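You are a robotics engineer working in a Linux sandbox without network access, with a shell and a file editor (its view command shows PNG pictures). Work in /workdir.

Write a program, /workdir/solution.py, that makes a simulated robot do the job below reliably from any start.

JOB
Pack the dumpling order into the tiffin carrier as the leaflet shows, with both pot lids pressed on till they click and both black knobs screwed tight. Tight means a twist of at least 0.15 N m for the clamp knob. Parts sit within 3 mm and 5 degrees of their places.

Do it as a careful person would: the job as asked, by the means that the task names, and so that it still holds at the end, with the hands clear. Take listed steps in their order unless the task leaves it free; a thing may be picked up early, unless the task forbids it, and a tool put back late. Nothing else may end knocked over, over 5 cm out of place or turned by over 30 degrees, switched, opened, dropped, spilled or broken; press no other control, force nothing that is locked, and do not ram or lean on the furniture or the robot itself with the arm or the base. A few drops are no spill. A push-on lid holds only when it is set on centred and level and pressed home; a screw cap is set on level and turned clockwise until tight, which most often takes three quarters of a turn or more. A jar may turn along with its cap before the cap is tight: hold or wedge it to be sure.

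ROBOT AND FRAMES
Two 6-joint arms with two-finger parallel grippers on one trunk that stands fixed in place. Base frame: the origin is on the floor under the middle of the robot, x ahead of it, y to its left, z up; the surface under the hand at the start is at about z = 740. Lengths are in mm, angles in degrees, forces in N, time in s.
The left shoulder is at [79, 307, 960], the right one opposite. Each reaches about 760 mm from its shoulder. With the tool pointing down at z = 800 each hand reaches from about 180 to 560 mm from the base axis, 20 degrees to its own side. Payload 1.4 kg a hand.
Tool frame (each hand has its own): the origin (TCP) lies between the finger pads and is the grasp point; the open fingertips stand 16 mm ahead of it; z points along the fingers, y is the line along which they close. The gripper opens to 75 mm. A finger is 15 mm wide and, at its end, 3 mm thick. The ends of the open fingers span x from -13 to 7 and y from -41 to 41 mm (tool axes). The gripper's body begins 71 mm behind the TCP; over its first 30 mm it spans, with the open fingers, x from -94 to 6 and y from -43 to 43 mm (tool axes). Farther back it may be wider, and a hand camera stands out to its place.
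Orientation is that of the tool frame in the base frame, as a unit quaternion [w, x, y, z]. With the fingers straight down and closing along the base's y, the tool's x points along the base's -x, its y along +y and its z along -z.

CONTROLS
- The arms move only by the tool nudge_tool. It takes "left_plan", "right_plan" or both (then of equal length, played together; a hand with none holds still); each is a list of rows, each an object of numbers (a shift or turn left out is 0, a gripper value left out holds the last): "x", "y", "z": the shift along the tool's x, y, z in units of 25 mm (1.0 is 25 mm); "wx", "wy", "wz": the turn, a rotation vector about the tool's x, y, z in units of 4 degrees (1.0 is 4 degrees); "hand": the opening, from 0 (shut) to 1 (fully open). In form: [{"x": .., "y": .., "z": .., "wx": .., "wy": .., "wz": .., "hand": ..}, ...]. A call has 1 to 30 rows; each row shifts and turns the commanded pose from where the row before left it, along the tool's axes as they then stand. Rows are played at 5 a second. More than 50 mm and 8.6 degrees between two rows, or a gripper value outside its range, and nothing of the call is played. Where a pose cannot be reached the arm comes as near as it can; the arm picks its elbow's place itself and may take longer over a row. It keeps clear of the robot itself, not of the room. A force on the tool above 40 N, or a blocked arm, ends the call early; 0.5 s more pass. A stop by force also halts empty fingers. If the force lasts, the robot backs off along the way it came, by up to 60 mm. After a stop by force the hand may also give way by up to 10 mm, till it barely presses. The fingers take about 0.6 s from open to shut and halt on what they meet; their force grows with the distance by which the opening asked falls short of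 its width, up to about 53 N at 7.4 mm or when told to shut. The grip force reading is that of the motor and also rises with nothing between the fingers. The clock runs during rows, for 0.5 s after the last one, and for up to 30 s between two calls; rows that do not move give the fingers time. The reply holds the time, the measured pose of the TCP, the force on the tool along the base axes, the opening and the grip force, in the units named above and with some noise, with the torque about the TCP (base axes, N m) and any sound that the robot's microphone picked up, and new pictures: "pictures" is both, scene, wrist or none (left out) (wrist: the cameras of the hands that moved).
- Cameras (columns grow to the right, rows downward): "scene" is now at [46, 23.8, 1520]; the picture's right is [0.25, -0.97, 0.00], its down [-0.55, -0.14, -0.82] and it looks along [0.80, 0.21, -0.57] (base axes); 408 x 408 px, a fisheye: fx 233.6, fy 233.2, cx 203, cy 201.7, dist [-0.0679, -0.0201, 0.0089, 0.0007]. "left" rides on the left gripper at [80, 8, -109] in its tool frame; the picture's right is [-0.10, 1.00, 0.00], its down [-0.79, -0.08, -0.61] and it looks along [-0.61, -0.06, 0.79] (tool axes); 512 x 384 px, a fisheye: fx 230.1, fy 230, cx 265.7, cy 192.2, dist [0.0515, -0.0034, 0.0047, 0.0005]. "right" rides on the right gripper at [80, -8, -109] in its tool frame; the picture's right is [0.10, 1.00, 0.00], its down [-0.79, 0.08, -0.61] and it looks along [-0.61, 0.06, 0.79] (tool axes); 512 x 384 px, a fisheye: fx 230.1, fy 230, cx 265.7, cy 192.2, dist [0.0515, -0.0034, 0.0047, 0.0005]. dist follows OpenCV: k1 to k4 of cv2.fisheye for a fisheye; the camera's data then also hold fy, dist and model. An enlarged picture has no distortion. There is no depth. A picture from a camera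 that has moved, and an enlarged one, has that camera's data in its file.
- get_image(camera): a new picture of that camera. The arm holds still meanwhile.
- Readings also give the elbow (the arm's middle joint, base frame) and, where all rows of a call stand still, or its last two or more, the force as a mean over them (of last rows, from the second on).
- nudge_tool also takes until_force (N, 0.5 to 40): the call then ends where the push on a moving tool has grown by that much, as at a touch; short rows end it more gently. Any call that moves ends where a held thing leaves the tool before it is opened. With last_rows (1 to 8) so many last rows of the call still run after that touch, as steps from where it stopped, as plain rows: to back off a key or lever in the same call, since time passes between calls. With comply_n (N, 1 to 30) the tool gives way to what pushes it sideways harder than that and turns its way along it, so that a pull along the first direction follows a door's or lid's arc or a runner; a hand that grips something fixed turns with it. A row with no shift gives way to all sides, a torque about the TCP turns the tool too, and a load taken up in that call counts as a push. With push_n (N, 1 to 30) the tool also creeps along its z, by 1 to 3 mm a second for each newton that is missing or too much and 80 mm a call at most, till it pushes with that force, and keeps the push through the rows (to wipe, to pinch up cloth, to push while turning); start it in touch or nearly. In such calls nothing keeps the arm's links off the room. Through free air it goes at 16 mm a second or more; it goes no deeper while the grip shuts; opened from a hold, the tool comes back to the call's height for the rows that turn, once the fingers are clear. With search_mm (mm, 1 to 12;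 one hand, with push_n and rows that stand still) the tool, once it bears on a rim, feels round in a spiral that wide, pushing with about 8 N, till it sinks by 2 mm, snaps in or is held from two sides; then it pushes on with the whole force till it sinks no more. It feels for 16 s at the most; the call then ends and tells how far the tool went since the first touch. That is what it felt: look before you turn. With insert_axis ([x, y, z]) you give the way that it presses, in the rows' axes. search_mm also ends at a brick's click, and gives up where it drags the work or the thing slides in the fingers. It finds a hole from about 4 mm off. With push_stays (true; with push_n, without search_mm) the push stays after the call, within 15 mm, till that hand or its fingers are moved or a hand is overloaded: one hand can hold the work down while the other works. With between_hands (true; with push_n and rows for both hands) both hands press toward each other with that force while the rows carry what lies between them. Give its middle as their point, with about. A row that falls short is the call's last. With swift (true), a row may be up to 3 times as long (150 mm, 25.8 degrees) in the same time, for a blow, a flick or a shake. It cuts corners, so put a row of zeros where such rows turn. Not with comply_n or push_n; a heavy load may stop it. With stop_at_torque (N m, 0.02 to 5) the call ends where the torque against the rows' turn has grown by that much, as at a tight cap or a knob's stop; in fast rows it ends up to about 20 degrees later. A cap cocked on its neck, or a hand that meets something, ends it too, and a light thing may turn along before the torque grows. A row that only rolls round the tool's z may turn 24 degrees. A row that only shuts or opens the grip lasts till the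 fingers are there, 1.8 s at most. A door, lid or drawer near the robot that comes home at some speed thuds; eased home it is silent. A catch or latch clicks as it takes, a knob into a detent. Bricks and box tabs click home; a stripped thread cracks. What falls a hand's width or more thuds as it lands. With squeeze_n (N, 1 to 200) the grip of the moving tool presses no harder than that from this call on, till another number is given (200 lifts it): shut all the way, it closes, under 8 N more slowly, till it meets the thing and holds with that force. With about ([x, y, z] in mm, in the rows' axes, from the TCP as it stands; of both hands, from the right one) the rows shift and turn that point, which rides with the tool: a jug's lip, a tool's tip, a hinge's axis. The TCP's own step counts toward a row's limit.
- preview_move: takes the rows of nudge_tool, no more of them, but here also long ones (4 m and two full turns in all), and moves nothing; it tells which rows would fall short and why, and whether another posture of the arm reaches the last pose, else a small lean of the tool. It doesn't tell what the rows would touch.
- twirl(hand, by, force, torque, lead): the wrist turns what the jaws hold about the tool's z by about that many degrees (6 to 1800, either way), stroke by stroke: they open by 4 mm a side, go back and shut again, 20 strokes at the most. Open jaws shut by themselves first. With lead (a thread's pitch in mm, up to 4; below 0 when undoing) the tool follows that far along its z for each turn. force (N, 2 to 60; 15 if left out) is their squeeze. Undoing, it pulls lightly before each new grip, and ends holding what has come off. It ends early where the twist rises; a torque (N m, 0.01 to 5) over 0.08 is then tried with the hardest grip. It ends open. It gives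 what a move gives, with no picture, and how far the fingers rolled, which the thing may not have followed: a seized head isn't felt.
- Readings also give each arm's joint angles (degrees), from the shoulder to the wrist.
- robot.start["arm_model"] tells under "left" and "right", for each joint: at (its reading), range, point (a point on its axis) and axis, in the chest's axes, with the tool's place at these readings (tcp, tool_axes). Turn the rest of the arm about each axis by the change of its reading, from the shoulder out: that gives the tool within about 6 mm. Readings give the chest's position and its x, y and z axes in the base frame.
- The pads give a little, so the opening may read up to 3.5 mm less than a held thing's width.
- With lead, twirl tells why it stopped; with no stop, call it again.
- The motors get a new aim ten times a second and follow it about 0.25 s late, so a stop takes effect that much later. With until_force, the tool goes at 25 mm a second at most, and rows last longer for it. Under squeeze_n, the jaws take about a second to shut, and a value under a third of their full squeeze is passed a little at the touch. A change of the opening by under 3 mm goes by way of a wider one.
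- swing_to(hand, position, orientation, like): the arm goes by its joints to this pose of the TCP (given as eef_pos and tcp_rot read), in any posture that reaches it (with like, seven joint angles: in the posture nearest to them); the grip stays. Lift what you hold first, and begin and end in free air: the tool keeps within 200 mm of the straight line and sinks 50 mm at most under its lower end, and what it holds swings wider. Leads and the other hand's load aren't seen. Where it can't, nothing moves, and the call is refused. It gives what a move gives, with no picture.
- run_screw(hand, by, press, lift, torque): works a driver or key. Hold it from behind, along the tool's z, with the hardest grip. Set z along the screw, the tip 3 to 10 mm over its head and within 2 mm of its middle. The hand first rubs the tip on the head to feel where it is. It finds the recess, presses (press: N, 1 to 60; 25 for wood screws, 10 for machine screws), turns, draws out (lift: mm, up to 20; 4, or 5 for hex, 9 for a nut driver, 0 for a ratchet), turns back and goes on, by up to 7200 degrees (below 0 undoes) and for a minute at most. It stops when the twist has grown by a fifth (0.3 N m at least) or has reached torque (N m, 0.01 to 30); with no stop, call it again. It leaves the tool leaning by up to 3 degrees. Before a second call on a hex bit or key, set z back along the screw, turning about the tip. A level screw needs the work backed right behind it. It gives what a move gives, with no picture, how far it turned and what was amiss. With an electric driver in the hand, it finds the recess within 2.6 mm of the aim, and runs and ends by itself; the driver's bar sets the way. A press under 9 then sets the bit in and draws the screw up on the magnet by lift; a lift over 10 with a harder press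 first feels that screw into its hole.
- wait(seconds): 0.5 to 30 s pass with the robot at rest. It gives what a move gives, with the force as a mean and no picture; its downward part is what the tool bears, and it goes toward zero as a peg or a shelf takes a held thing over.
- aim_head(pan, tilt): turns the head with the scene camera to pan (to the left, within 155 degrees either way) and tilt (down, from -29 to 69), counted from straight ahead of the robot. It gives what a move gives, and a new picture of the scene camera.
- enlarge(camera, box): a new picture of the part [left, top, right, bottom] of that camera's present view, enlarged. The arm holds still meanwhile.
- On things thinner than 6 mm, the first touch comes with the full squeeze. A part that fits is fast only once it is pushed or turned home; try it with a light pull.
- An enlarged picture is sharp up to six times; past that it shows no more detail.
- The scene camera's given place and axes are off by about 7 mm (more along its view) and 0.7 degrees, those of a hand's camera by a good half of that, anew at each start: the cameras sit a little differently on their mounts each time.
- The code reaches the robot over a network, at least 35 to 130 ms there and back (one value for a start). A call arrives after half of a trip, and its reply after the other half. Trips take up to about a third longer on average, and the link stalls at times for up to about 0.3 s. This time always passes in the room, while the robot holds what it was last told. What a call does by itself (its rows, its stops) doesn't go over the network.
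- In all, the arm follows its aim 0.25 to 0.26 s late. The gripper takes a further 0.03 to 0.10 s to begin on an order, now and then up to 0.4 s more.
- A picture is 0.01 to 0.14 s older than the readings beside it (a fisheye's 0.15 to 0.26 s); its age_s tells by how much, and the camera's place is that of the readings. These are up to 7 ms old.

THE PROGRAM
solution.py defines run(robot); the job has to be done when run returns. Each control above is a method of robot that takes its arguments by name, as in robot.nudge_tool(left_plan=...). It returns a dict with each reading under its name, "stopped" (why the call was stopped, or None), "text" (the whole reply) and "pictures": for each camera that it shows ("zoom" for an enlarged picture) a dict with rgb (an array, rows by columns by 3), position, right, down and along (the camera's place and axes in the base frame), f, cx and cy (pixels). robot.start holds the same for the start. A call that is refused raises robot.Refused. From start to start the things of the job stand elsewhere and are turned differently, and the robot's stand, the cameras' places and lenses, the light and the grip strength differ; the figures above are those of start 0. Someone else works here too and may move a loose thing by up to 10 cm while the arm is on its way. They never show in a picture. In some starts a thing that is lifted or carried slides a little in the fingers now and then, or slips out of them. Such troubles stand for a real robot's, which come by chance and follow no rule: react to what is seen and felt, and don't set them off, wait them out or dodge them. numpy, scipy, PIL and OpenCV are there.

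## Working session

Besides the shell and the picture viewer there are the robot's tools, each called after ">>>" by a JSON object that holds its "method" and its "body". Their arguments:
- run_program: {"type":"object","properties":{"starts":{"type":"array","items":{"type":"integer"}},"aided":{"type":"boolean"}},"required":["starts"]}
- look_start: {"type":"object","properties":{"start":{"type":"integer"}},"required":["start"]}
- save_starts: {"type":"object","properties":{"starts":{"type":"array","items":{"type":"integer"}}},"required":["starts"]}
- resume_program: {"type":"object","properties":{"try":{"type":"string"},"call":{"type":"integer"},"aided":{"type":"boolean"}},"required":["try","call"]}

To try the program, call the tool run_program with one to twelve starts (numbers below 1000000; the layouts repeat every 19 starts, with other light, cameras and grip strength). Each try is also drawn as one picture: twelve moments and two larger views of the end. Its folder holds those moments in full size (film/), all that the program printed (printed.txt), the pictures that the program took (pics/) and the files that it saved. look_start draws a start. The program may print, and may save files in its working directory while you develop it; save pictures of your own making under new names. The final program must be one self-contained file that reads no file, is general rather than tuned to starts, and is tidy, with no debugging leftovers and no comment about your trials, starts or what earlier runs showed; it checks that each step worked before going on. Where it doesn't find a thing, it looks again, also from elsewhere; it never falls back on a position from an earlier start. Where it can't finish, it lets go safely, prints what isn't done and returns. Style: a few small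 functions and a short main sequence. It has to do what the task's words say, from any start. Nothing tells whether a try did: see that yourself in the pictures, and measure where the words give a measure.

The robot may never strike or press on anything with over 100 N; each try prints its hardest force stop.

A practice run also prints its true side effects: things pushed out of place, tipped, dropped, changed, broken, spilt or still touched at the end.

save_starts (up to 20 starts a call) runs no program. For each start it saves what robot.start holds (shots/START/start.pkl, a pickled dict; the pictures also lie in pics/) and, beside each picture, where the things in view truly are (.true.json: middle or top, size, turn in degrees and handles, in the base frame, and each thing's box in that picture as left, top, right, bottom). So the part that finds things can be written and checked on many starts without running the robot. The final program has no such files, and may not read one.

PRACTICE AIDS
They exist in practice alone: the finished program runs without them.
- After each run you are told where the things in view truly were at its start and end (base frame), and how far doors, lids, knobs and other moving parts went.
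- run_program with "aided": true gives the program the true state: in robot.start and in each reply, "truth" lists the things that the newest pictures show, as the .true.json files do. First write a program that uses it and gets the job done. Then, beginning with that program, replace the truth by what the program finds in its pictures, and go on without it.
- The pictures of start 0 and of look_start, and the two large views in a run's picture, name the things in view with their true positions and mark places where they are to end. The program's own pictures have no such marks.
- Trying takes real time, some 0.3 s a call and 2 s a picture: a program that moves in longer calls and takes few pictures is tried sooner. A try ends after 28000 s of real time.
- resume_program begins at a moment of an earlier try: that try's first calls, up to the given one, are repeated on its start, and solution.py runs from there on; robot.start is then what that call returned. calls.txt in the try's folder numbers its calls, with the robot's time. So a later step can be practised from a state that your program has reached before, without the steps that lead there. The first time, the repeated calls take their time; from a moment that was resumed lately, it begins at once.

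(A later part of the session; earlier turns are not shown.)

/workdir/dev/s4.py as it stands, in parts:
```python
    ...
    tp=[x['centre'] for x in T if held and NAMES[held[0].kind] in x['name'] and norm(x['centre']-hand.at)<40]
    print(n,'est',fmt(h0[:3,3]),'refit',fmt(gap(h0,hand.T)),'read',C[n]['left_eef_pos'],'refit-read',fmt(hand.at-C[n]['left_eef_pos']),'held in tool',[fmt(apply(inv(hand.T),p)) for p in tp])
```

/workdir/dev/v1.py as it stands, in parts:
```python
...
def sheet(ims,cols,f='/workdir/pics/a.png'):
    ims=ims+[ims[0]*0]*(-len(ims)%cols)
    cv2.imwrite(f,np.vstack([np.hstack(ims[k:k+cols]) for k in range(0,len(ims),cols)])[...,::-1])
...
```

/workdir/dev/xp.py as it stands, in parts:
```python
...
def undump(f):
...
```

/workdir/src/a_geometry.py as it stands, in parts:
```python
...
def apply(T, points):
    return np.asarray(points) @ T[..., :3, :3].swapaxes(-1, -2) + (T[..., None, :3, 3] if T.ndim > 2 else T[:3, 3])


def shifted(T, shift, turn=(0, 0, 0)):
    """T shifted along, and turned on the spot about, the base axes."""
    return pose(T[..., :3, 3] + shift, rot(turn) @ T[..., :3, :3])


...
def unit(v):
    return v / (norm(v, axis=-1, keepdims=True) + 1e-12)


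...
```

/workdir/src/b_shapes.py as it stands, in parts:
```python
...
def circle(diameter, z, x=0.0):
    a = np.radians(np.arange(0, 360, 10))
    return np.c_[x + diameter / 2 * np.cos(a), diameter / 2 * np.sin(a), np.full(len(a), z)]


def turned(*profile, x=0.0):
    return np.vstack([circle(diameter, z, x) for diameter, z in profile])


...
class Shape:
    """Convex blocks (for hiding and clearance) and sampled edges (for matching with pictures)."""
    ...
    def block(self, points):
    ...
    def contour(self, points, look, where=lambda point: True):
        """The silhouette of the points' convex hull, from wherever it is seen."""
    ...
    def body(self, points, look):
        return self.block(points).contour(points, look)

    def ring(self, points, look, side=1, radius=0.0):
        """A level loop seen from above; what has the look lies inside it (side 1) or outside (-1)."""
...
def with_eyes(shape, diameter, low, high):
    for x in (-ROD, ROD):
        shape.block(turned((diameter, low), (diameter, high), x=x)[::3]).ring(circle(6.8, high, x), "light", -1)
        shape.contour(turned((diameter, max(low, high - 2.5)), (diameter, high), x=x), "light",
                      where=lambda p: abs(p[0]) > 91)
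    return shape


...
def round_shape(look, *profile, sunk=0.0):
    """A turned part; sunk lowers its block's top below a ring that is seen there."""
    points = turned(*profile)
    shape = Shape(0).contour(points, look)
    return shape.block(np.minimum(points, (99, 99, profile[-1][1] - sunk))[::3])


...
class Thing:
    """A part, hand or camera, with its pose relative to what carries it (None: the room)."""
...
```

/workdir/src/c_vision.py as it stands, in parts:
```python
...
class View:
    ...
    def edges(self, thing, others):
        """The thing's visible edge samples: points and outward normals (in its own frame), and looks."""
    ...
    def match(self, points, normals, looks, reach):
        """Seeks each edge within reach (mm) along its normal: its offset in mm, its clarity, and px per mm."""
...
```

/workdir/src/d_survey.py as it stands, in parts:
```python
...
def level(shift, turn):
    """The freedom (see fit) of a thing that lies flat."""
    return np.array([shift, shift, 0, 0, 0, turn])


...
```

```bash
cd /workdir/dev; export OMP_NUM_THREADS=1 OPENBLAS_NUM_THREADS=1; sed -i "s/C\[n\]\['left_eef_pos'\]/C[n-1]['left_eef_pos']/g" s4.py; python3 s4.py 026_start0 251 257 259 264 267 276 282 284 289 291 299 305 307 312 317 322 | grep -v '^    '
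```

```text
251 est [465.0 326.1 788.4] refit [-0.3 -1.0 -1.2 -0.0 -0.1 0.6] read [466.0, 326.9, 786.9] refit-read [-1.2 -1.8 0.4] held in tool []
257 est [464.7 328.6 794.2] refit [0.1 -1.5 -1.3 0.1 -0.0 0.6] read [465.6, 328.2, 793.4] refit-read [-0.8 -1.1 -0.5] held in tool ['[-0.2 -0.2 10.9]']
259 est [409.5 -47.4 828.2] refit [2.2 -0.5 -0.2 0.1 -0.1 0.6] read [408.5, -59.9, 832.5] refit-read [3.2 12.1 -4.5] held in tool ['[-0.3 -0.1 11.1]']
264 est [414.4 -47.7 787.4] refit [2.3 0.1 -0.1 -0.0 -0.1 0.5] read [413.5, -60.7, 791.3] refit-read [3.2 13.1 -4.0] held in tool ['[-0.9 -0.9 14.5]']
267 est [413.5 -47.7 782.8] refit [2.5 0.3 -0.3 -0.1 -0.1 0.5] read [412.8, -60.0, 786.7] refit-read [3.2 12.5 -4.2] held in tool ['[-0.8 0.0 14.6]']
276 est [429.8 191.6 788.6] refit [0.8 -0.7 -0.9 -0.1 0.1 0.4] read [429.2, 188.1, 785.7] refit-read [1.4 2.8 2.1] held in tool []
282 est [426.8 193.4 796.2] refit [0.8 -1.1 -0.9 -0.1 0.1 0.4] read [425.7, 188.5, 793.9] refit-read [1.9 3.8 1.3] held in tool ['[0.3 -0.3 13.5]']
284 est [412.6 52.5 856.5] refit [1.6 -0.2 -0.4 -0.1 0.0 0.5] read [410.7, 43.7, 856.2] refit-read [3.6 8.5 -0.1] held in tool ['[-0.3 -0.2 13.3]']
289 est [415.9 50.9 784.0] refit [1.3 0.2 -0.1 -0.1 0.0 0.5] read [414.0, 41.8, 784.0] refit-read [3.1 9.3 -0.1] held in tool ['[-0.2 -0.2 13.1]']
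291 est [415.5 50.2 781.3] refit [1.3 0.3 -0.2 -0.1 -0.0 0.5] read [413.4, 41.3, 781.2] refit-read [3.3 9.3 -0.1] held in tool ['[-0.7 -0.6 13.2]']
299 est [471.9 258.4 790.9] refit [-0.1 -0.7 -1.5 -0.1 -0.1 0.4] read [472.4, 256.3, 788.8] refit-read [-0.6 1.4 0.6] held in tool []
305 est [475.5 260.6 793.6] refit [0.0 -0.9 -1.5 -0.1 -0.1 0.4] read [476.0, 257.9, 792.5] refit-read [-0.5 1.8 -0.3] held in tool ['[0.6 0.1 11.2]']
307 est [410.9 1.5 821.4] refit [1.3 -0.6 0.1 0.1 -0.1 0.6] read [410.3, -9.8, 823.8] refit-read [1.9 10.7 -2.4] held in tool ['[0.3 -0.1 14.4]']
312 est [416.9 1.5 786.7] refit [0.9 -0.2 0.4 0.1 -0.2 0.7] read [415.0, -10.9, 789.7] refit-read [2.8 12.2 -2.5] held in tool ['[0.3 -0.3 14.2]']
317 est [416.5 0.7 782.4] refit [0.3 0.1 1.6 0.2 -0.0 0.7] read [414.3, -11.2, 786.3] refit-read [2.5 11.9 -2.3] held in tool ['[1.1 -0.8 14.0]']
322 est [415.2 1.9 782.0] refit [0.4 -0.2 1.6 0.3 -0.2 0.7] read [412.4, -10.0, 785.7] refit-read [3.1 11.7 -2.1] held in tool ['[0.7 -0.8 13.6]']
```

```bash
cd /workdir/dev; export OMP_NUM_THREADS=1 OPENBLAS_NUM_THREADS=1; cat > s5.py <<'EOF'
from v1 import *
run='026_start0'
bar=Shape().body(turned((14.4, -34), (14.4, 34))[:, ::-1] + (0, 0, 34.7), "wood")
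strap=with_eyes(Shape().block(box((-88, 88), (-9.3, 9.3), (0, STRAP))).contour(box((-86, 86), (-9.3, 9.3), (2.5, STRAP)), "light", where=lambda p: abs(p[0]) < 85),20.7,0,STRAP)
V=[]
for n in (818,831,851,878,899,911,925,929,931,943):
    views,things,hid,hand=undump(glob.glob(f'/workdir/runs/{run}/{n:04d}*.look')[0])
    H=[t for t in things if t.kind=='handle'][0]
    st=[t for t in things if t.kind in STACK]
    for reach in (3,2): fit(views[:2],st,hid,{hand:np.array([2,2,2,.5,.5,.5]),**{t:level(.6,.3) for t in st}},reach)
    V.append((views[:2],hid,H))
out=[]
for sh,name in ((bar,'bar'),(strap,'strap')):
    for x in np.arange(-1,4.1,1):
        res=[]
        for views,hid,H in V:
            t=Thing('x',shifted(H.T,x*UP)); t.shape=sh
            res.append(fit(views,[t],[h for h in hid if h is not H]+[t],{t:level(.6,.3)},2)[t][0])
        print(name,x,fmt(np.array(res)*10),'%.2f'%np.mean(res))
ims=[]
for n,k in ((925,1),(899,1),(818,1)):
    views,things,hid,hand=undump(glob.glob(f'/workdir/runs/{run}/{n:04d}*.look')[0])
    ims.append(cv2.resize(np.clip(255*(views[k].rgb*.6)**.75,0,255).astype(np.uint8)[:384,:384] if 0 else np.clip(255*(views[k].rgb*.6)**.75,0,255).astype(np.uint8),(640,640)))
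sheet(ims,3)
EOF
python3 s5.py
```

```text
bar -1.0 [9.5 0.0 0.0 0.0 0.0 0.7 7.9 9.0 8.7 0.0] 0.36
bar 0.0 [9.4 0.0 0.0 0.0 0.0 8.3 7.9 8.7 9.0 0.0] 0.43
bar 1.0 [8.9 0.0 0.0 0.0 0.0 8.3 9.8 9.5 9.5 0.0] 0.46
bar 2.0 [7.6 0.0 0.0 0.0 0.0 8.4 10.0 9.8 9.7 0.0] 0.45
bar 3.0 [1.7 0.0 0.0 0.0 0.0 9.5 10.0 8.0 9.7 0.0] 0.39
bar 4.0 [1.6 0.0 0.0 0.0 0.0 10.0 8.4 8.0 7.6 0.0] 0.36
strap -1.0 [7.2 4.8 5.6 5.8 5.7 4.0 3.2 4.5 5.8 4.0] 0.51
strap 0.0 [7.2 5.1 5.8 5.7 5.9 5.7 4.7 4.4 5.9 4.9] 0.55
strap 1.0 [7.2 5.1 6.2 5.7 6.2 6.5 6.7 4.4 5.9 4.6] 0.59
strap 2.0 [6.7 5.2 6.1 5.6 6.4 6.1 6.5 4.3 5.9 5.0] 0.58
strap 3.0 [6.0 5.3 6.9 5.3 6.6 7.1 6.8 4.6 5.7 5.3] 0.60
strap 4.0 [5.7 4.4 7.1 3.5 6.8 7.2 6.6 4.5 5.7 4.7] 0.56
```

View /workdir/pics/a.png

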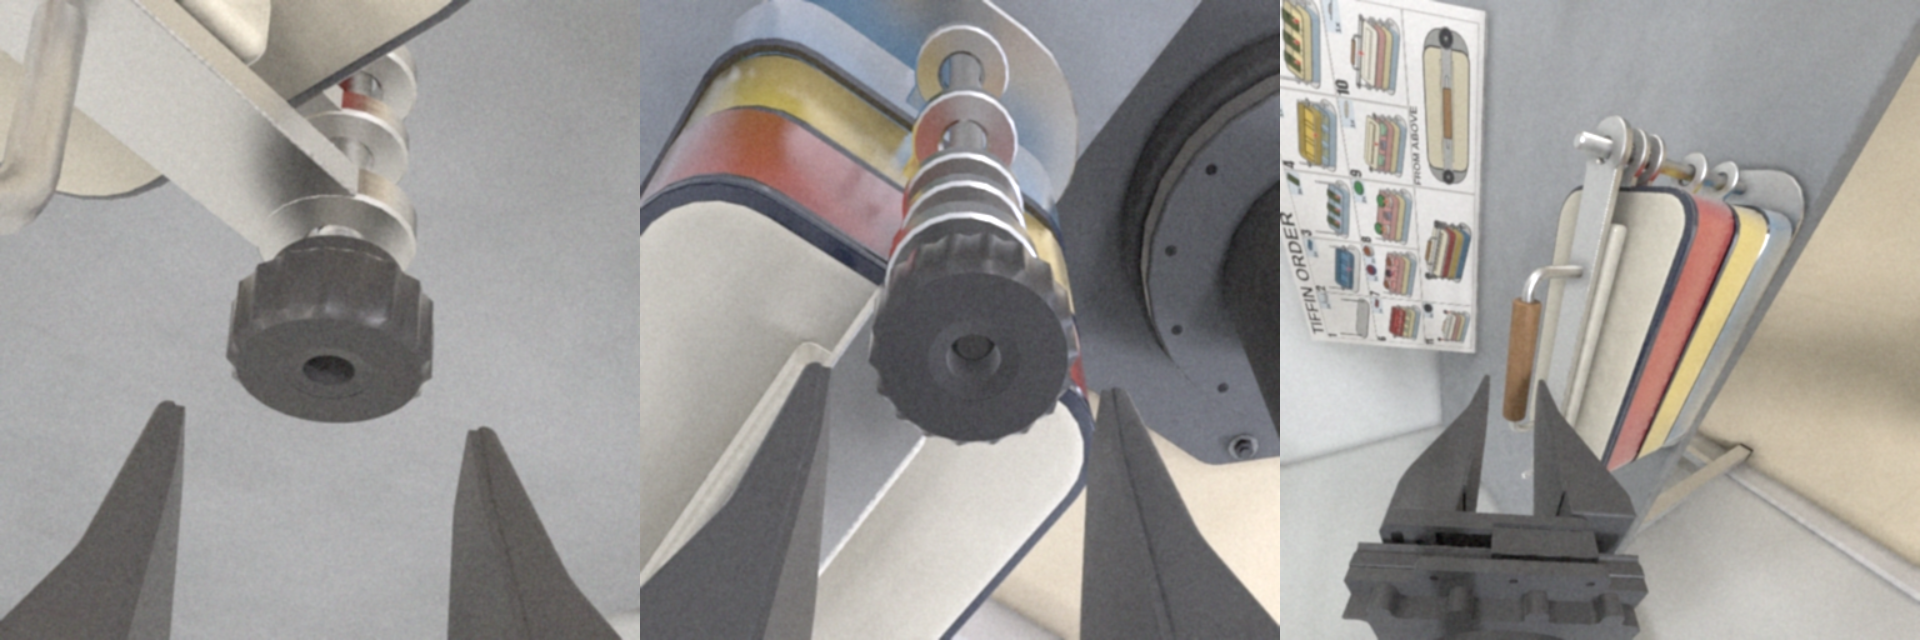

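```bash
cd /workdir/dev; export OMP_NUM_THREADS=1 OPENBLAS_NUM_THREADS=1; cat > s6.py <<'EOF'
from v1 import *
run='026_start0'
V=[undump(glob.glob(f'/workdir/runs/{run}/{n:04d}*.look')[0]) for n in (821,824,828,837,841,871,876,885,889,899,903,909,915,925,931)]
def trial(prof):
    sh=round_shape('dark',*prof); res=[]; sw=[]
    for views,things,hid,hand in V:
        K=min([t for t in things if t.kind=='knob'],key=lambda t:norm(t.at-hand.at)); T0=K.T; K.shape=sh
        vs=views[1:2] or views[:1]
        res.append(fit(vs,[K],hid,{K:level(2,0)},2)[K][0])
        P,N,L=vs[0].edges(K,hid); off,cl,sc=vs[0].match(apply(K.T,P),N@K.T[:3,:3].T,L,1.5)
        e=apply(inv(K.T),vs[0].camera.at); c=unit(P*(1,1,0))@unit(e*(1,1,0))
        g=lambda m:np.median(off[m&(cl>.5)]) if (m&(cl>.5)).sum()>1 else np.nan
        sw.append((g(c>.8)+g(c<-.8),g(abs(c)<.5))); d=gap(T0,K.T); K.T=T0
    sw=np.array(sw); print(prof,'%.2f'%np.mean(res),'len',fmt(sw[:,0]),'side %.2f'%np.nanmean(sw[:,1]))
trial(((18.7,0),(25.7,6),(25.7,14)))
trial(((14,0),(25.7,4.5),(25.7,14)))
trial(((14,0),(25.7,5.5),(25.7,14.5)))
trial(((14,0),(25.7,6),(25.7,14.5)))
H0=SHAPES['handle']
def hs(strap,bar,lo,eye):
    shape = Shape().block(box((-88, 88), (-9.3, 9.3), (0, strap))).block(box((-51, 51), (-2.5, 2.5), (strap, bar+2.3)))
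    shape.contour(box((-86, 86), (-9.3, 9.3), (lo, strap)), "light", where=lambda p: abs(p[0]) < 85)
    shape.body(turned((14.4, -34), (14.4, 34))[:, ::-1] + (0, 0, bar), "wood")
    for x in (-ROD, ROD):
        shape.block(turned((20.7, 0), (20.7, strap), x=x)[::3]).ring(circle(6.8, strap, x), "light", -1)
        shape.contour(turned((20.7, eye), (20.7, strap), x=x), "light",where=lambda p: abs(p[0]) > 91)
    return shape
fs=[f for f in sorted(glob.glob(f'/workdir/runs/{run}/*.look')) if 707<int(os.path.basename(f)[:4])<=818][::2]
W=[undump(f) for f in fs]; print([os.path.basename(f)[:9] for f in fs])
for par in ((3,34.7,2.5,.5),(5,36,4.5,2.5),(5,36,.5,.5),(5,36,2.5,2.5),(5,36,4.5,4.5),(4,36,.5,.5)):
    sh=hs(*par); res=[]
    for views,things,hid,hand in W:
        H=[t for t in things if t.kind=='handle'][0]; T0=H.T; H.shape=sh
        for r in (3,2): s=fit(views[:3],[H],hid,{H:np.array([2,2,2,1,1,1.])},r)[H][0]
        res.append(s); H.T=T0
    print(par,fmt(np.array(res)*10),'%.3f'%np.mean(res))
EOF
timeout 570 python3 s6.py
```

```text
((18.7, 0), (25.7, 6), (25.7, 14)) 0.93 len [-1.1 -0.9 -0.1 0.6 0.7 -0.4 0.0 0.5 0.2 -0.5 -0.7 -0.2 0.3 0.0 -1.1] side -0.13
((14, 0), (25.7, 4.5), (25.7, 14)) 0.88 len [nan -1.5 -0.9 -0.1 0.0 -1.0 -0.6 0.0 -0.2 0.7 0.5 0.9 -0.7 0.4 -0.1] side -0.19
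((14, 0), (25.7, 5.5), (25.7, 14.5)) 0.87 len [-1.5 -1.4 -0.8 0.1 0.1 -0.9 -0.5 0.1 -0.0 0.2 0.3 0.4 1.1 1.0 -0.1] side -0.19
((14, 0), (25.7, 6), (25.7, 14.5)) 0.91 len [-1.3 -1.1 -0.5 0.3 0.4 -0.7 -0.3 0.3 0.2 -0.5 0.2 0.4 0.9 1.0 -1.4] side -0.20
['0709_reac', '0716_pick', '0724_alig', '0737_alig', '0744_alig', '0758_alig', '0774_alig', '0783_alig', '0799_alig', '0812_thre']
(3, 34.7, 2.5, 0.5) [9.8 9.0 7.2 7.0 7.6 6.8 6.9 7.5 7.1 5.9] 0.747
(5, 36, 4.5, 2.5) [9.9 9.2 7.1 6.9 7.6 7.0 7.1 7.5 7.0 6.0] 0.753
(5, 36, 0.5, 0.5) [7.2 9.6 6.5 6.2 7.2 6.8 6.0 6.6 7.0 7.5] 0.706
(5, 36, 2.5, 2.5) [7.5 8.7 7.1 6.9 6.0 6.9 5.9 6.0 6.8 6.1] 0.679
(5, 36, 4.5, 4.5) [10.0 9.5 7.6 7.3 8.0 7.4 7.5 7.9 7.5 6.7] 0.793
(4, 36, 0.5, 0.5) [7.2 9.4 7.0 6.7 7.3 6.9 6.1 6.6 7.0 7.4] 0.715
```

```bash
cd /workdir && ls && ls src dev && wc -l src/* && cat src/a_geometry.py src/b_shapes.py
```

```text
dev
pics
runs
shots
solution.py
src
src_bak1
src_bak2
src_bak3
start0
dev:
__pycache__
b1.py
ba.py
ba2.py
base.py
c1.py
c2.npy
c2.py
cm.py
cmp.py
d1.py
dims.json
ed.py
errs.pkl
exp.py
fing.py
g1.py
h1.py
js.py
k1.py
kin0.py
lg.py
load.py
m2.py
maps.py
mock.py
p1.out
p1.py
q1.py
q2.py
q3.py
r1.py
rec.py
rect.py
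s1.npy
s1.out
s1.py
s2.out
s2.py
s3.pkl
s3.py
s4.py
s5.py
s6.py
t1.py
t10.py
t2.py
t3.py
t4.py
t5.py
t6.py
t7.py
t8.py
t9.py
v1.py
v2.py
view.py
worlds.pkl
xp.py

src:
a_geometry.py
b_shapes.py
c_vision.py
d_survey.py
e_arm.py
f_world.py
g_plan.py
h_moves.py
i_main.py
   76 src/a_geometry.py
  251 src/b_shapes.py
  159 src/c_vision.py
  152 src/d_survey.py
  234 src/e_arm.py
  141 src/f_world.py
  295 src/g_plan.py
  339 src/h_moves.py
  157 src/i_main.py
 1804 total
"""Packs the dumpling order into the tiffin carrier, in the leaflet's order."""
import collections
import contextlib
import functools
import itertools

import cv2
import numpy as np
from numpy.linalg import inv, norm
from scipy import ndimage
from scipy.linalg import block_diag
from scipy.spatial import ConvexHull
from scipy.spatial.transform import Rotation

# ---------------------------------------------------------------- geometry (mm, degrees)

TABLE = 740.0
UP = np.array([0.0, 0.0, 1.0])
DOWN = np.diag([-1.0, 1.0, -1.0])       # tool axes with the fingers straight down


def rot(*vector):
    """The turn by a rotation vector: three numbers, or an array of any number of vectors."""
    v = np.array(vector if len(vector) == 3 else vector[0], float)
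    return Rotation.from_rotvec(v.reshape(-1, 3), degrees=True).as_matrix().reshape(v.shape + (3,))


def rotvec(R):
    return Rotation.from_matrix(R[:3, :3]).as_rotvec(degrees=True)


def pose(p=(0, 0, 0), R=np.eye(3)):
    T = np.zeros(np.broadcast_shapes(np.shape(p)[:-1], R.shape[:-2]) + (4, 4))
    T[..., :3, :3], T[..., :3, 3], T[..., 3, 3] = R, p, 1
    return T


def flat(x, y, z, yaw=0.0):
    return pose((x, y, z), rot(0, 0, yaw))


def apply(T, points):
    return np.asarray(points) @ T[..., :3, :3].swapaxes(-1, -2) + (T[..., None, :3, 3] if T.ndim > 2 else T[:3, 3])


def shifted(T, shift, turn=(0, 0, 0)):
    """T shifted along, and turned on the spot about, the base axes."""
    return pose(T[..., :3, 3] + shift, rot(turn) @ T[..., :3, :3])


def backed(T, distance):
    """A tool pose drawn back along the fingers."""
    return T @ pose(-np.multiply.outer(distance, UP))


def gap(A, B):
    """The shift and turn (base axes) that take pose A to pose B."""
    return np.r_[B[:3, 3] - A[:3, 3], rotvec(B[:3, :3] @ A[:3, :3].T)]


def unit(v):
    return v / (norm(v, axis=-1, keepdims=True) + 1e-12)


def wrap(angle, period=360):
    return (angle + period / 2) % period - period / 2


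def yaw_of(T):
    return np.degrees(np.arctan2(T[1, 0], T[0, 0]))


def tilt_of(T):
    return np.degrees(np.arccos(np.clip(T[..., 2, 2], -1, 1)))


# ---------------------------------------------------------------- the shapes of the parts

# How an edge shows: its inner side has a hue (centre, half width, least saturation) or a brightness.
HUES = {"red": (0, 13, .35), "sauce": (20, 11, .4), "wood": (25, 10, .35), "yellow": (47, 11, .35),
        "leaf": (82, 22, .3), "green": (134, 20, .3), "blue": (207, 14, .3), "navy": (224, 14, .4),
        "cream": (42, 22, .1)}
LOOKS = list(HUES) + ["light", "dark", "any"]


def outline(length, width, radius, z, x=0.0, steps=9):
    """Points round a level rectangle with rounded corners, anticlockwise."""
    points = []
    for k, (sx, sy) in enumerate([(1, 1), (-1, 1), (-1, -1), (1, -1)]):
        a = np.radians(90 * k + np.linspace(0, 90, steps))
        points.append(np.c_[x + sx * (length / 2 - radius) + radius * np.cos(a),
                            sy * (width / 2 - radius) + radius * np.sin(a), np.full(steps, z)])
    return np.vstack(points)


def circle(diameter, z, x=0.0):
    a = np.radians(np.arange(0, 360, 10))
    return np.c_[x + diameter / 2 * np.cos(a), diameter / 2 * np.sin(a), np.full(len(a), z)]


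def turned(*profile, x=0.0):
    return np.vstack([circle(diameter, z, x) for diameter, z in profile])


def box(xs, ys, zs):
    return np.array(list(itertools.product(xs, ys, zs)), float)


class Shape:
    """Convex blocks (for hiding and clearance) and sampled edges (for matching with pictures)."""

    def __init__(self, period=180):
        self.period = period            # turn after which it looks the same; 0 for a round thing
        self.blocks, self.corners = [], np.zeros((0, 3))
        self.edges = np.zeros((0, 15))  # point, tangent, two normals, tube radius, is a ring, look

    def _edge(self, a, b, n1, n2, radius, ring, look):
        count = max(1, round(norm(b - a) / 2.5))
        rest = np.r_[unit(b - a), n1, n2, radius, ring, LOOKS.index(look)]
        return [np.r_[a + (b - a) * (k + .5) / count, rest] for k in range(count)]

    def block(self, points):
        planes = np.unique(ConvexHull(points).equations.round(4), axis=0)
        middle = (points.min(0) + points.max(0)) / 2
        self.blocks.append((points, planes, middle, norm(points - middle, axis=1).max()))
        self.corners = np.vstack([self.corners, points])
        self.size = norm(self.corners, axis=1).max()
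        self.big = self.size > 50
        return self

    @functools.lru_cache(None)
    def cloud(self, spacing):
        """Points all over the blocks' faces."""
        points = []
        for block, *_ in self.blocks:
            for corners in block[ConvexHull(block).simplices]:
                n = int(norm(corners - np.roll(corners, 1, 0), axis=1).max() / spacing) + 1
                points.append(np.array([(i, j, n - i - j) for i in range(n + 1) for j in range(n + 1 - i)]) @ corners / n)
        points = np.vstack([self.corners] + points)
        return points[np.unique((points / spacing).round(), axis=0, return_index=True)[1]]

    def contour(self, points, look, where=lambda point: True):
        """The silhouette of the points' convex hull, from wherever it is seen."""
        hull, rows = ConvexHull(points), []
        for face, neighbours in enumerate(hull.neighbors):
            for k, other in enumerate(neighbours):
                n1, n2 = hull.equations[face, :3], hull.equations[other, :3]
                if other > face and n1 @ n2 < .9999:
                    rows += self._edge(*points[np.delete(hull.simplices[face], k)], n1, n2, 0, 0, look)
        self.edges = np.vstack([self.edges] + [row for row in rows if where(row)])
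        return self

    def body(self, points, look):
        return self.block(points).contour(points, look)

    def ring(self, points, look, side=1, radius=0.0):
        """A level loop seen from above; what has the look lies inside it (side 1) or outside (-1)."""
        rows = []
        for a, b in zip(points, np.roll(points, -1, 0)):
            rows += self._edge(a, b, UP, side * np.cross(unit(b - a), UP), radius, 1, look)
        self.edges = np.vstack([self.edges] + rows)
        return self


ROD, ROD_TOP = 96.0, 151.0              # from the middle to a rod or an eye; a rod's height
PLATE, TIN_HEIGHT, TIN_FLOOR, EYE_TOP, RIDGE, STRAP = 7.0, 36.0, 4.0, 27.6, 14.0, 3.0
LID_SEAT, THREAD_TOP, KNOB_SEAT = 20.0, 138.5, 132.0     # a lid over its tin's foot; a knob loose and tight
BAYS, RINGS = (-49.5, 49.5, 0.0), (-55.0, 55.0)


def with_eyes(shape, diameter, low, high):
    for x in (-ROD, ROD):
        shape.block(turned((diameter, low), (diameter, high), x=x)[::3]).ring(circle(6.8, high, x), "light", -1)
        shape.contour(turned((diameter, max(low, high - 2.5)), (diameter, high), x=x), "light",
                      where=lambda p: abs(p[0]) > 91)
    return shape


def tin_shape(colour):
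    shape = Shape().block(box((-80, 80), (-37, 37), (0, TIN_FLOOR)))
    outer, inner = outline(170, 84, 16, 0, steps=3), outline(165, 79, 13.5, 0, steps=3)
    for k in range(len(outer)):
        foot = np.vstack([outer[[k - 1, k]], inner[[k - 1, k]]])
        shape.block(np.vstack([foot, foot + TIN_HEIGHT * UP]))
    shape.contour(np.vstack([outline(167.3, 81.1, 15, z) for z in (0, 34.6)]), colour, where=lambda p: p[2] < 30)
    rim = outline(167.7, 81.6, 14.8, 34.6)
    shape.ring(rim, colour, 1, -1.4).ring(rim, "dark", 1, 1.4)
    return with_eyes(shape, 18.6, EYE_TOP - 3, EYE_TOP)


def frame_shape():
    shape = Shape().block(np.vstack([outline(212, 80.5, 31, z, steps=4) for z in (0, PLATE)]))
    shape.ring(outline(212, 80.5, 31, 4), "light")
    for x in (-ROD, ROD):
        rod = turned((5.8, PLATE), (5.8, ROD_TOP - 2.5), (4, ROD_TOP - .3), x=x)
        shape.block(rod[::3]).contour(rod, "any")
    return shape


def cover_shape():
    shape = Shape().block(np.vstack([outline(170, 84, 16, z, steps=3) for z in (0, 2.5)]))
    shape.block(box((-75, 75), (-11.5, 11.5), (2.5, RIDGE))).ring(outline(166.3, 80.4, 14.6, 2.7), "light")
    shape.contour(np.vstack([outline(170.5, 85, 16.5, z) for z in (.5, 3)]), "dark")
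    return with_eyes(shape, 18.3, 0, 2.5)


def handle_shape():
    shape = Shape().block(box((-88, 88), (-9.3, 9.3), (0, STRAP))).block(box((-51, 51), (-2.5, 2.5), (STRAP, 37)))
    shape.contour(box((-86, 86), (-9.3, 9.3), (2.5, STRAP)), "light", where=lambda p: abs(p[0]) < 85)
    shape.body(turned((14.4, -34), (14.4, 34))[:, ::-1] + (0, 0, 34.7), "wood")
    return with_eyes(shape, 20.7, 0, STRAP)


def parcel_shape(width=27.7):
    """A parcel, squeezed to this width."""
    layers = [(64, 22, 3, 0), (67.4, 27, 3, 4), (67, 27.7, 3, 8), (62, 26.5, 3, 12), (51, 20.6, 3, 14.5)]
    coarse, fine = (np.vstack([outline(*layer, steps=steps) for layer in layers]) * (1, width / 27.7, 1) for steps in (2, 3))
    string = outline(3.4, 16, 0, 16, steps=1)
    return Shape().block(coarse).contour(fine, "leaf").ring(string, "light")


def round_shape(look, *profile, sunk=0.0):
    """A turned part; sunk lowers its block's top below a ring that is seen there."""
    points = turned(*profile)
    shape = Shape(0).contour(points, look)
    return shape.block(np.minimum(points, (99, 99, profile[-1][1] - sunk))[::3])


SHAPES = {
    "frame": frame_shape(), "blue tin": tin_shape("blue"), "yellow tin": tin_shape("yellow"),
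    "red tin": tin_shape("red"), "cover": cover_shape(), "handle": handle_shape(), "parcel": parcel_shape(),
    "pot": round_shape("any", (33.3, 0), (38.2, 9), (38.2, 22), sunk=1).ring(circle(33.8, 21.6), "sauce"),
    "dish": round_shape("navy", (25.5, 0), (35, 10), (35, 20), sunk=2.5).ring(circle(30.2, 18.2), "red"),
    "lid": round_shape("green", (44.7, 0), (45, 9), (44, 10)),
    "knob": round_shape("dark", (18.7, 0), (25.7, 6), (25.7, 14)),
}


@functools.lru_cache(None)
def hand_shape(width):
    """The gripper in its tool frame, opened to this width."""
    shape = Shape().block(box((-94, 6), (-43, 43), (-101, -71))).block(box((-76, -12), (-32, 32), (-195, -101)))
    tip, knee, root = box((-7, 7), (0, 3), [16]), box((-22, 8), (0, 7), [-12]), box((-70, 8), (0, 26), [-71])
    for side, piece in itertools.product((-1, 1), (np.vstack([tip, knee]), np.vstack([knee, root]))):
        shape.block((piece + (0, width / 2, 0)) * (1, side, 1))
    return shape


CAMERA_SHAPE = Shape().block(box((62, 98), (-25, 25), (-130, -94))).block(box((-12, 62), (-17, 17), (-132, -102)))
FOREARM_SHAPE, WRIST_SHAPE = (Shape().block(box(xs, (-32, 32), zs))
                              for xs, zs in (((-30, 275), (20, 92)), ((-30, 104), (-35, 45))))


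def fingertips_shape(width):
    """The outline of the two fingertips as their camera sees it."""
    tip = np.vstack([box((-2.7, 7.9), (-1, 1.6), [11.6]), box((-20.6, 8), [-.7], [-8]), box((-8, 8), [5.1], [-8])])
    shape = Shape().block(box((-40, 40), (-40, 40), (0, 1)))
    for side in (-1, 1):
        shape.contour((tip + (0, width / 2, 0)) * (1, side, 1), "dark", where=lambda p: p[2] > -7)
    return shape


class Thing:
    """A part, hand or camera, with its pose relative to what carries it (None: the room)."""
    margin = 0.7                        # how far round it edges count as hidden

    def __init__(self, kind, T, parent=None):
        self.kind, self.shape, self.parent, self.local = kind, SHAPES.get(kind), None, T
        self.attach(parent)

    @property
    def T(self):
        return self.parent.T @ self.local if self.parent else self.local

    @T.setter
    def T(self, T):
        T = inv(self.parent.T) @ T if self.parent else T
        self.local = pose(T[:3, 3], rot(rotvec(T)))

    @property
    def at(self):
        return self.T[:3, 3]

    def attach(self, parent):
        T = self.T
        self.parent = parent
        self.T = T

    @contextlib.contextmanager
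    def supposed(self, T):
        """Has it at T for the time being."""
        local, self.T = self.local, T
        try:
            yield
        finally:
            self.local = local

    def rides_on(self, other):
        return self is other or bool(self.parent and self.parent.rides_on(other))

    def may_hide(self, other, eye):
        sights = np.array([self.at, other.at]) - eye
        ranges = norm(sights, axis=1)
        sizes = np.array([self.shape.size, other.shape.size]) / ranges
        return sizes.max() >= 1 or np.arccos(min(sights[0] @ sights[1] / ranges.prod(), 1)) < np.arcsin(sizes).sum()

    def hides(self, points, eye, margin=-0.8):
        """Which of the points it hides from the eye."""
        back = inv(self.T)
        points, eye = apply(back, points), apply(back, eye)
        rays, hidden = eye - points, np.zeros(len(points), bool)
        for _, planes, middle, radius in self.shape.blocks:
            t = np.clip(((middle - points) * rays).sum(1) / (rays * rays).sum(1), 0, 1)
            near = np.flatnonzero(norm(points + t[:, None] * rays - middle, axis=1) < radius + margin + 1)
            if len(near):
                out = points[near] @ planes[:, :3].T + planes[:, 3] - margin
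                rate = rays[near] @ planes[:, :3].T + 1e-12
                enter = np.where(rate < 0, -out / rate, 0).max(1)
                hidden[near] |= enter < np.where(rate > 0, -out / rate, 1).min(1)
        return hidden

    def distance(self, points):
        """About how far each point lies outside it."""
        points = apply(inv(self.T), points)
        return np.min([(points @ planes[:, :3].T + planes[:, 3]).max(1) for _, planes, _, _ in self.shape.blocks], 0)
```

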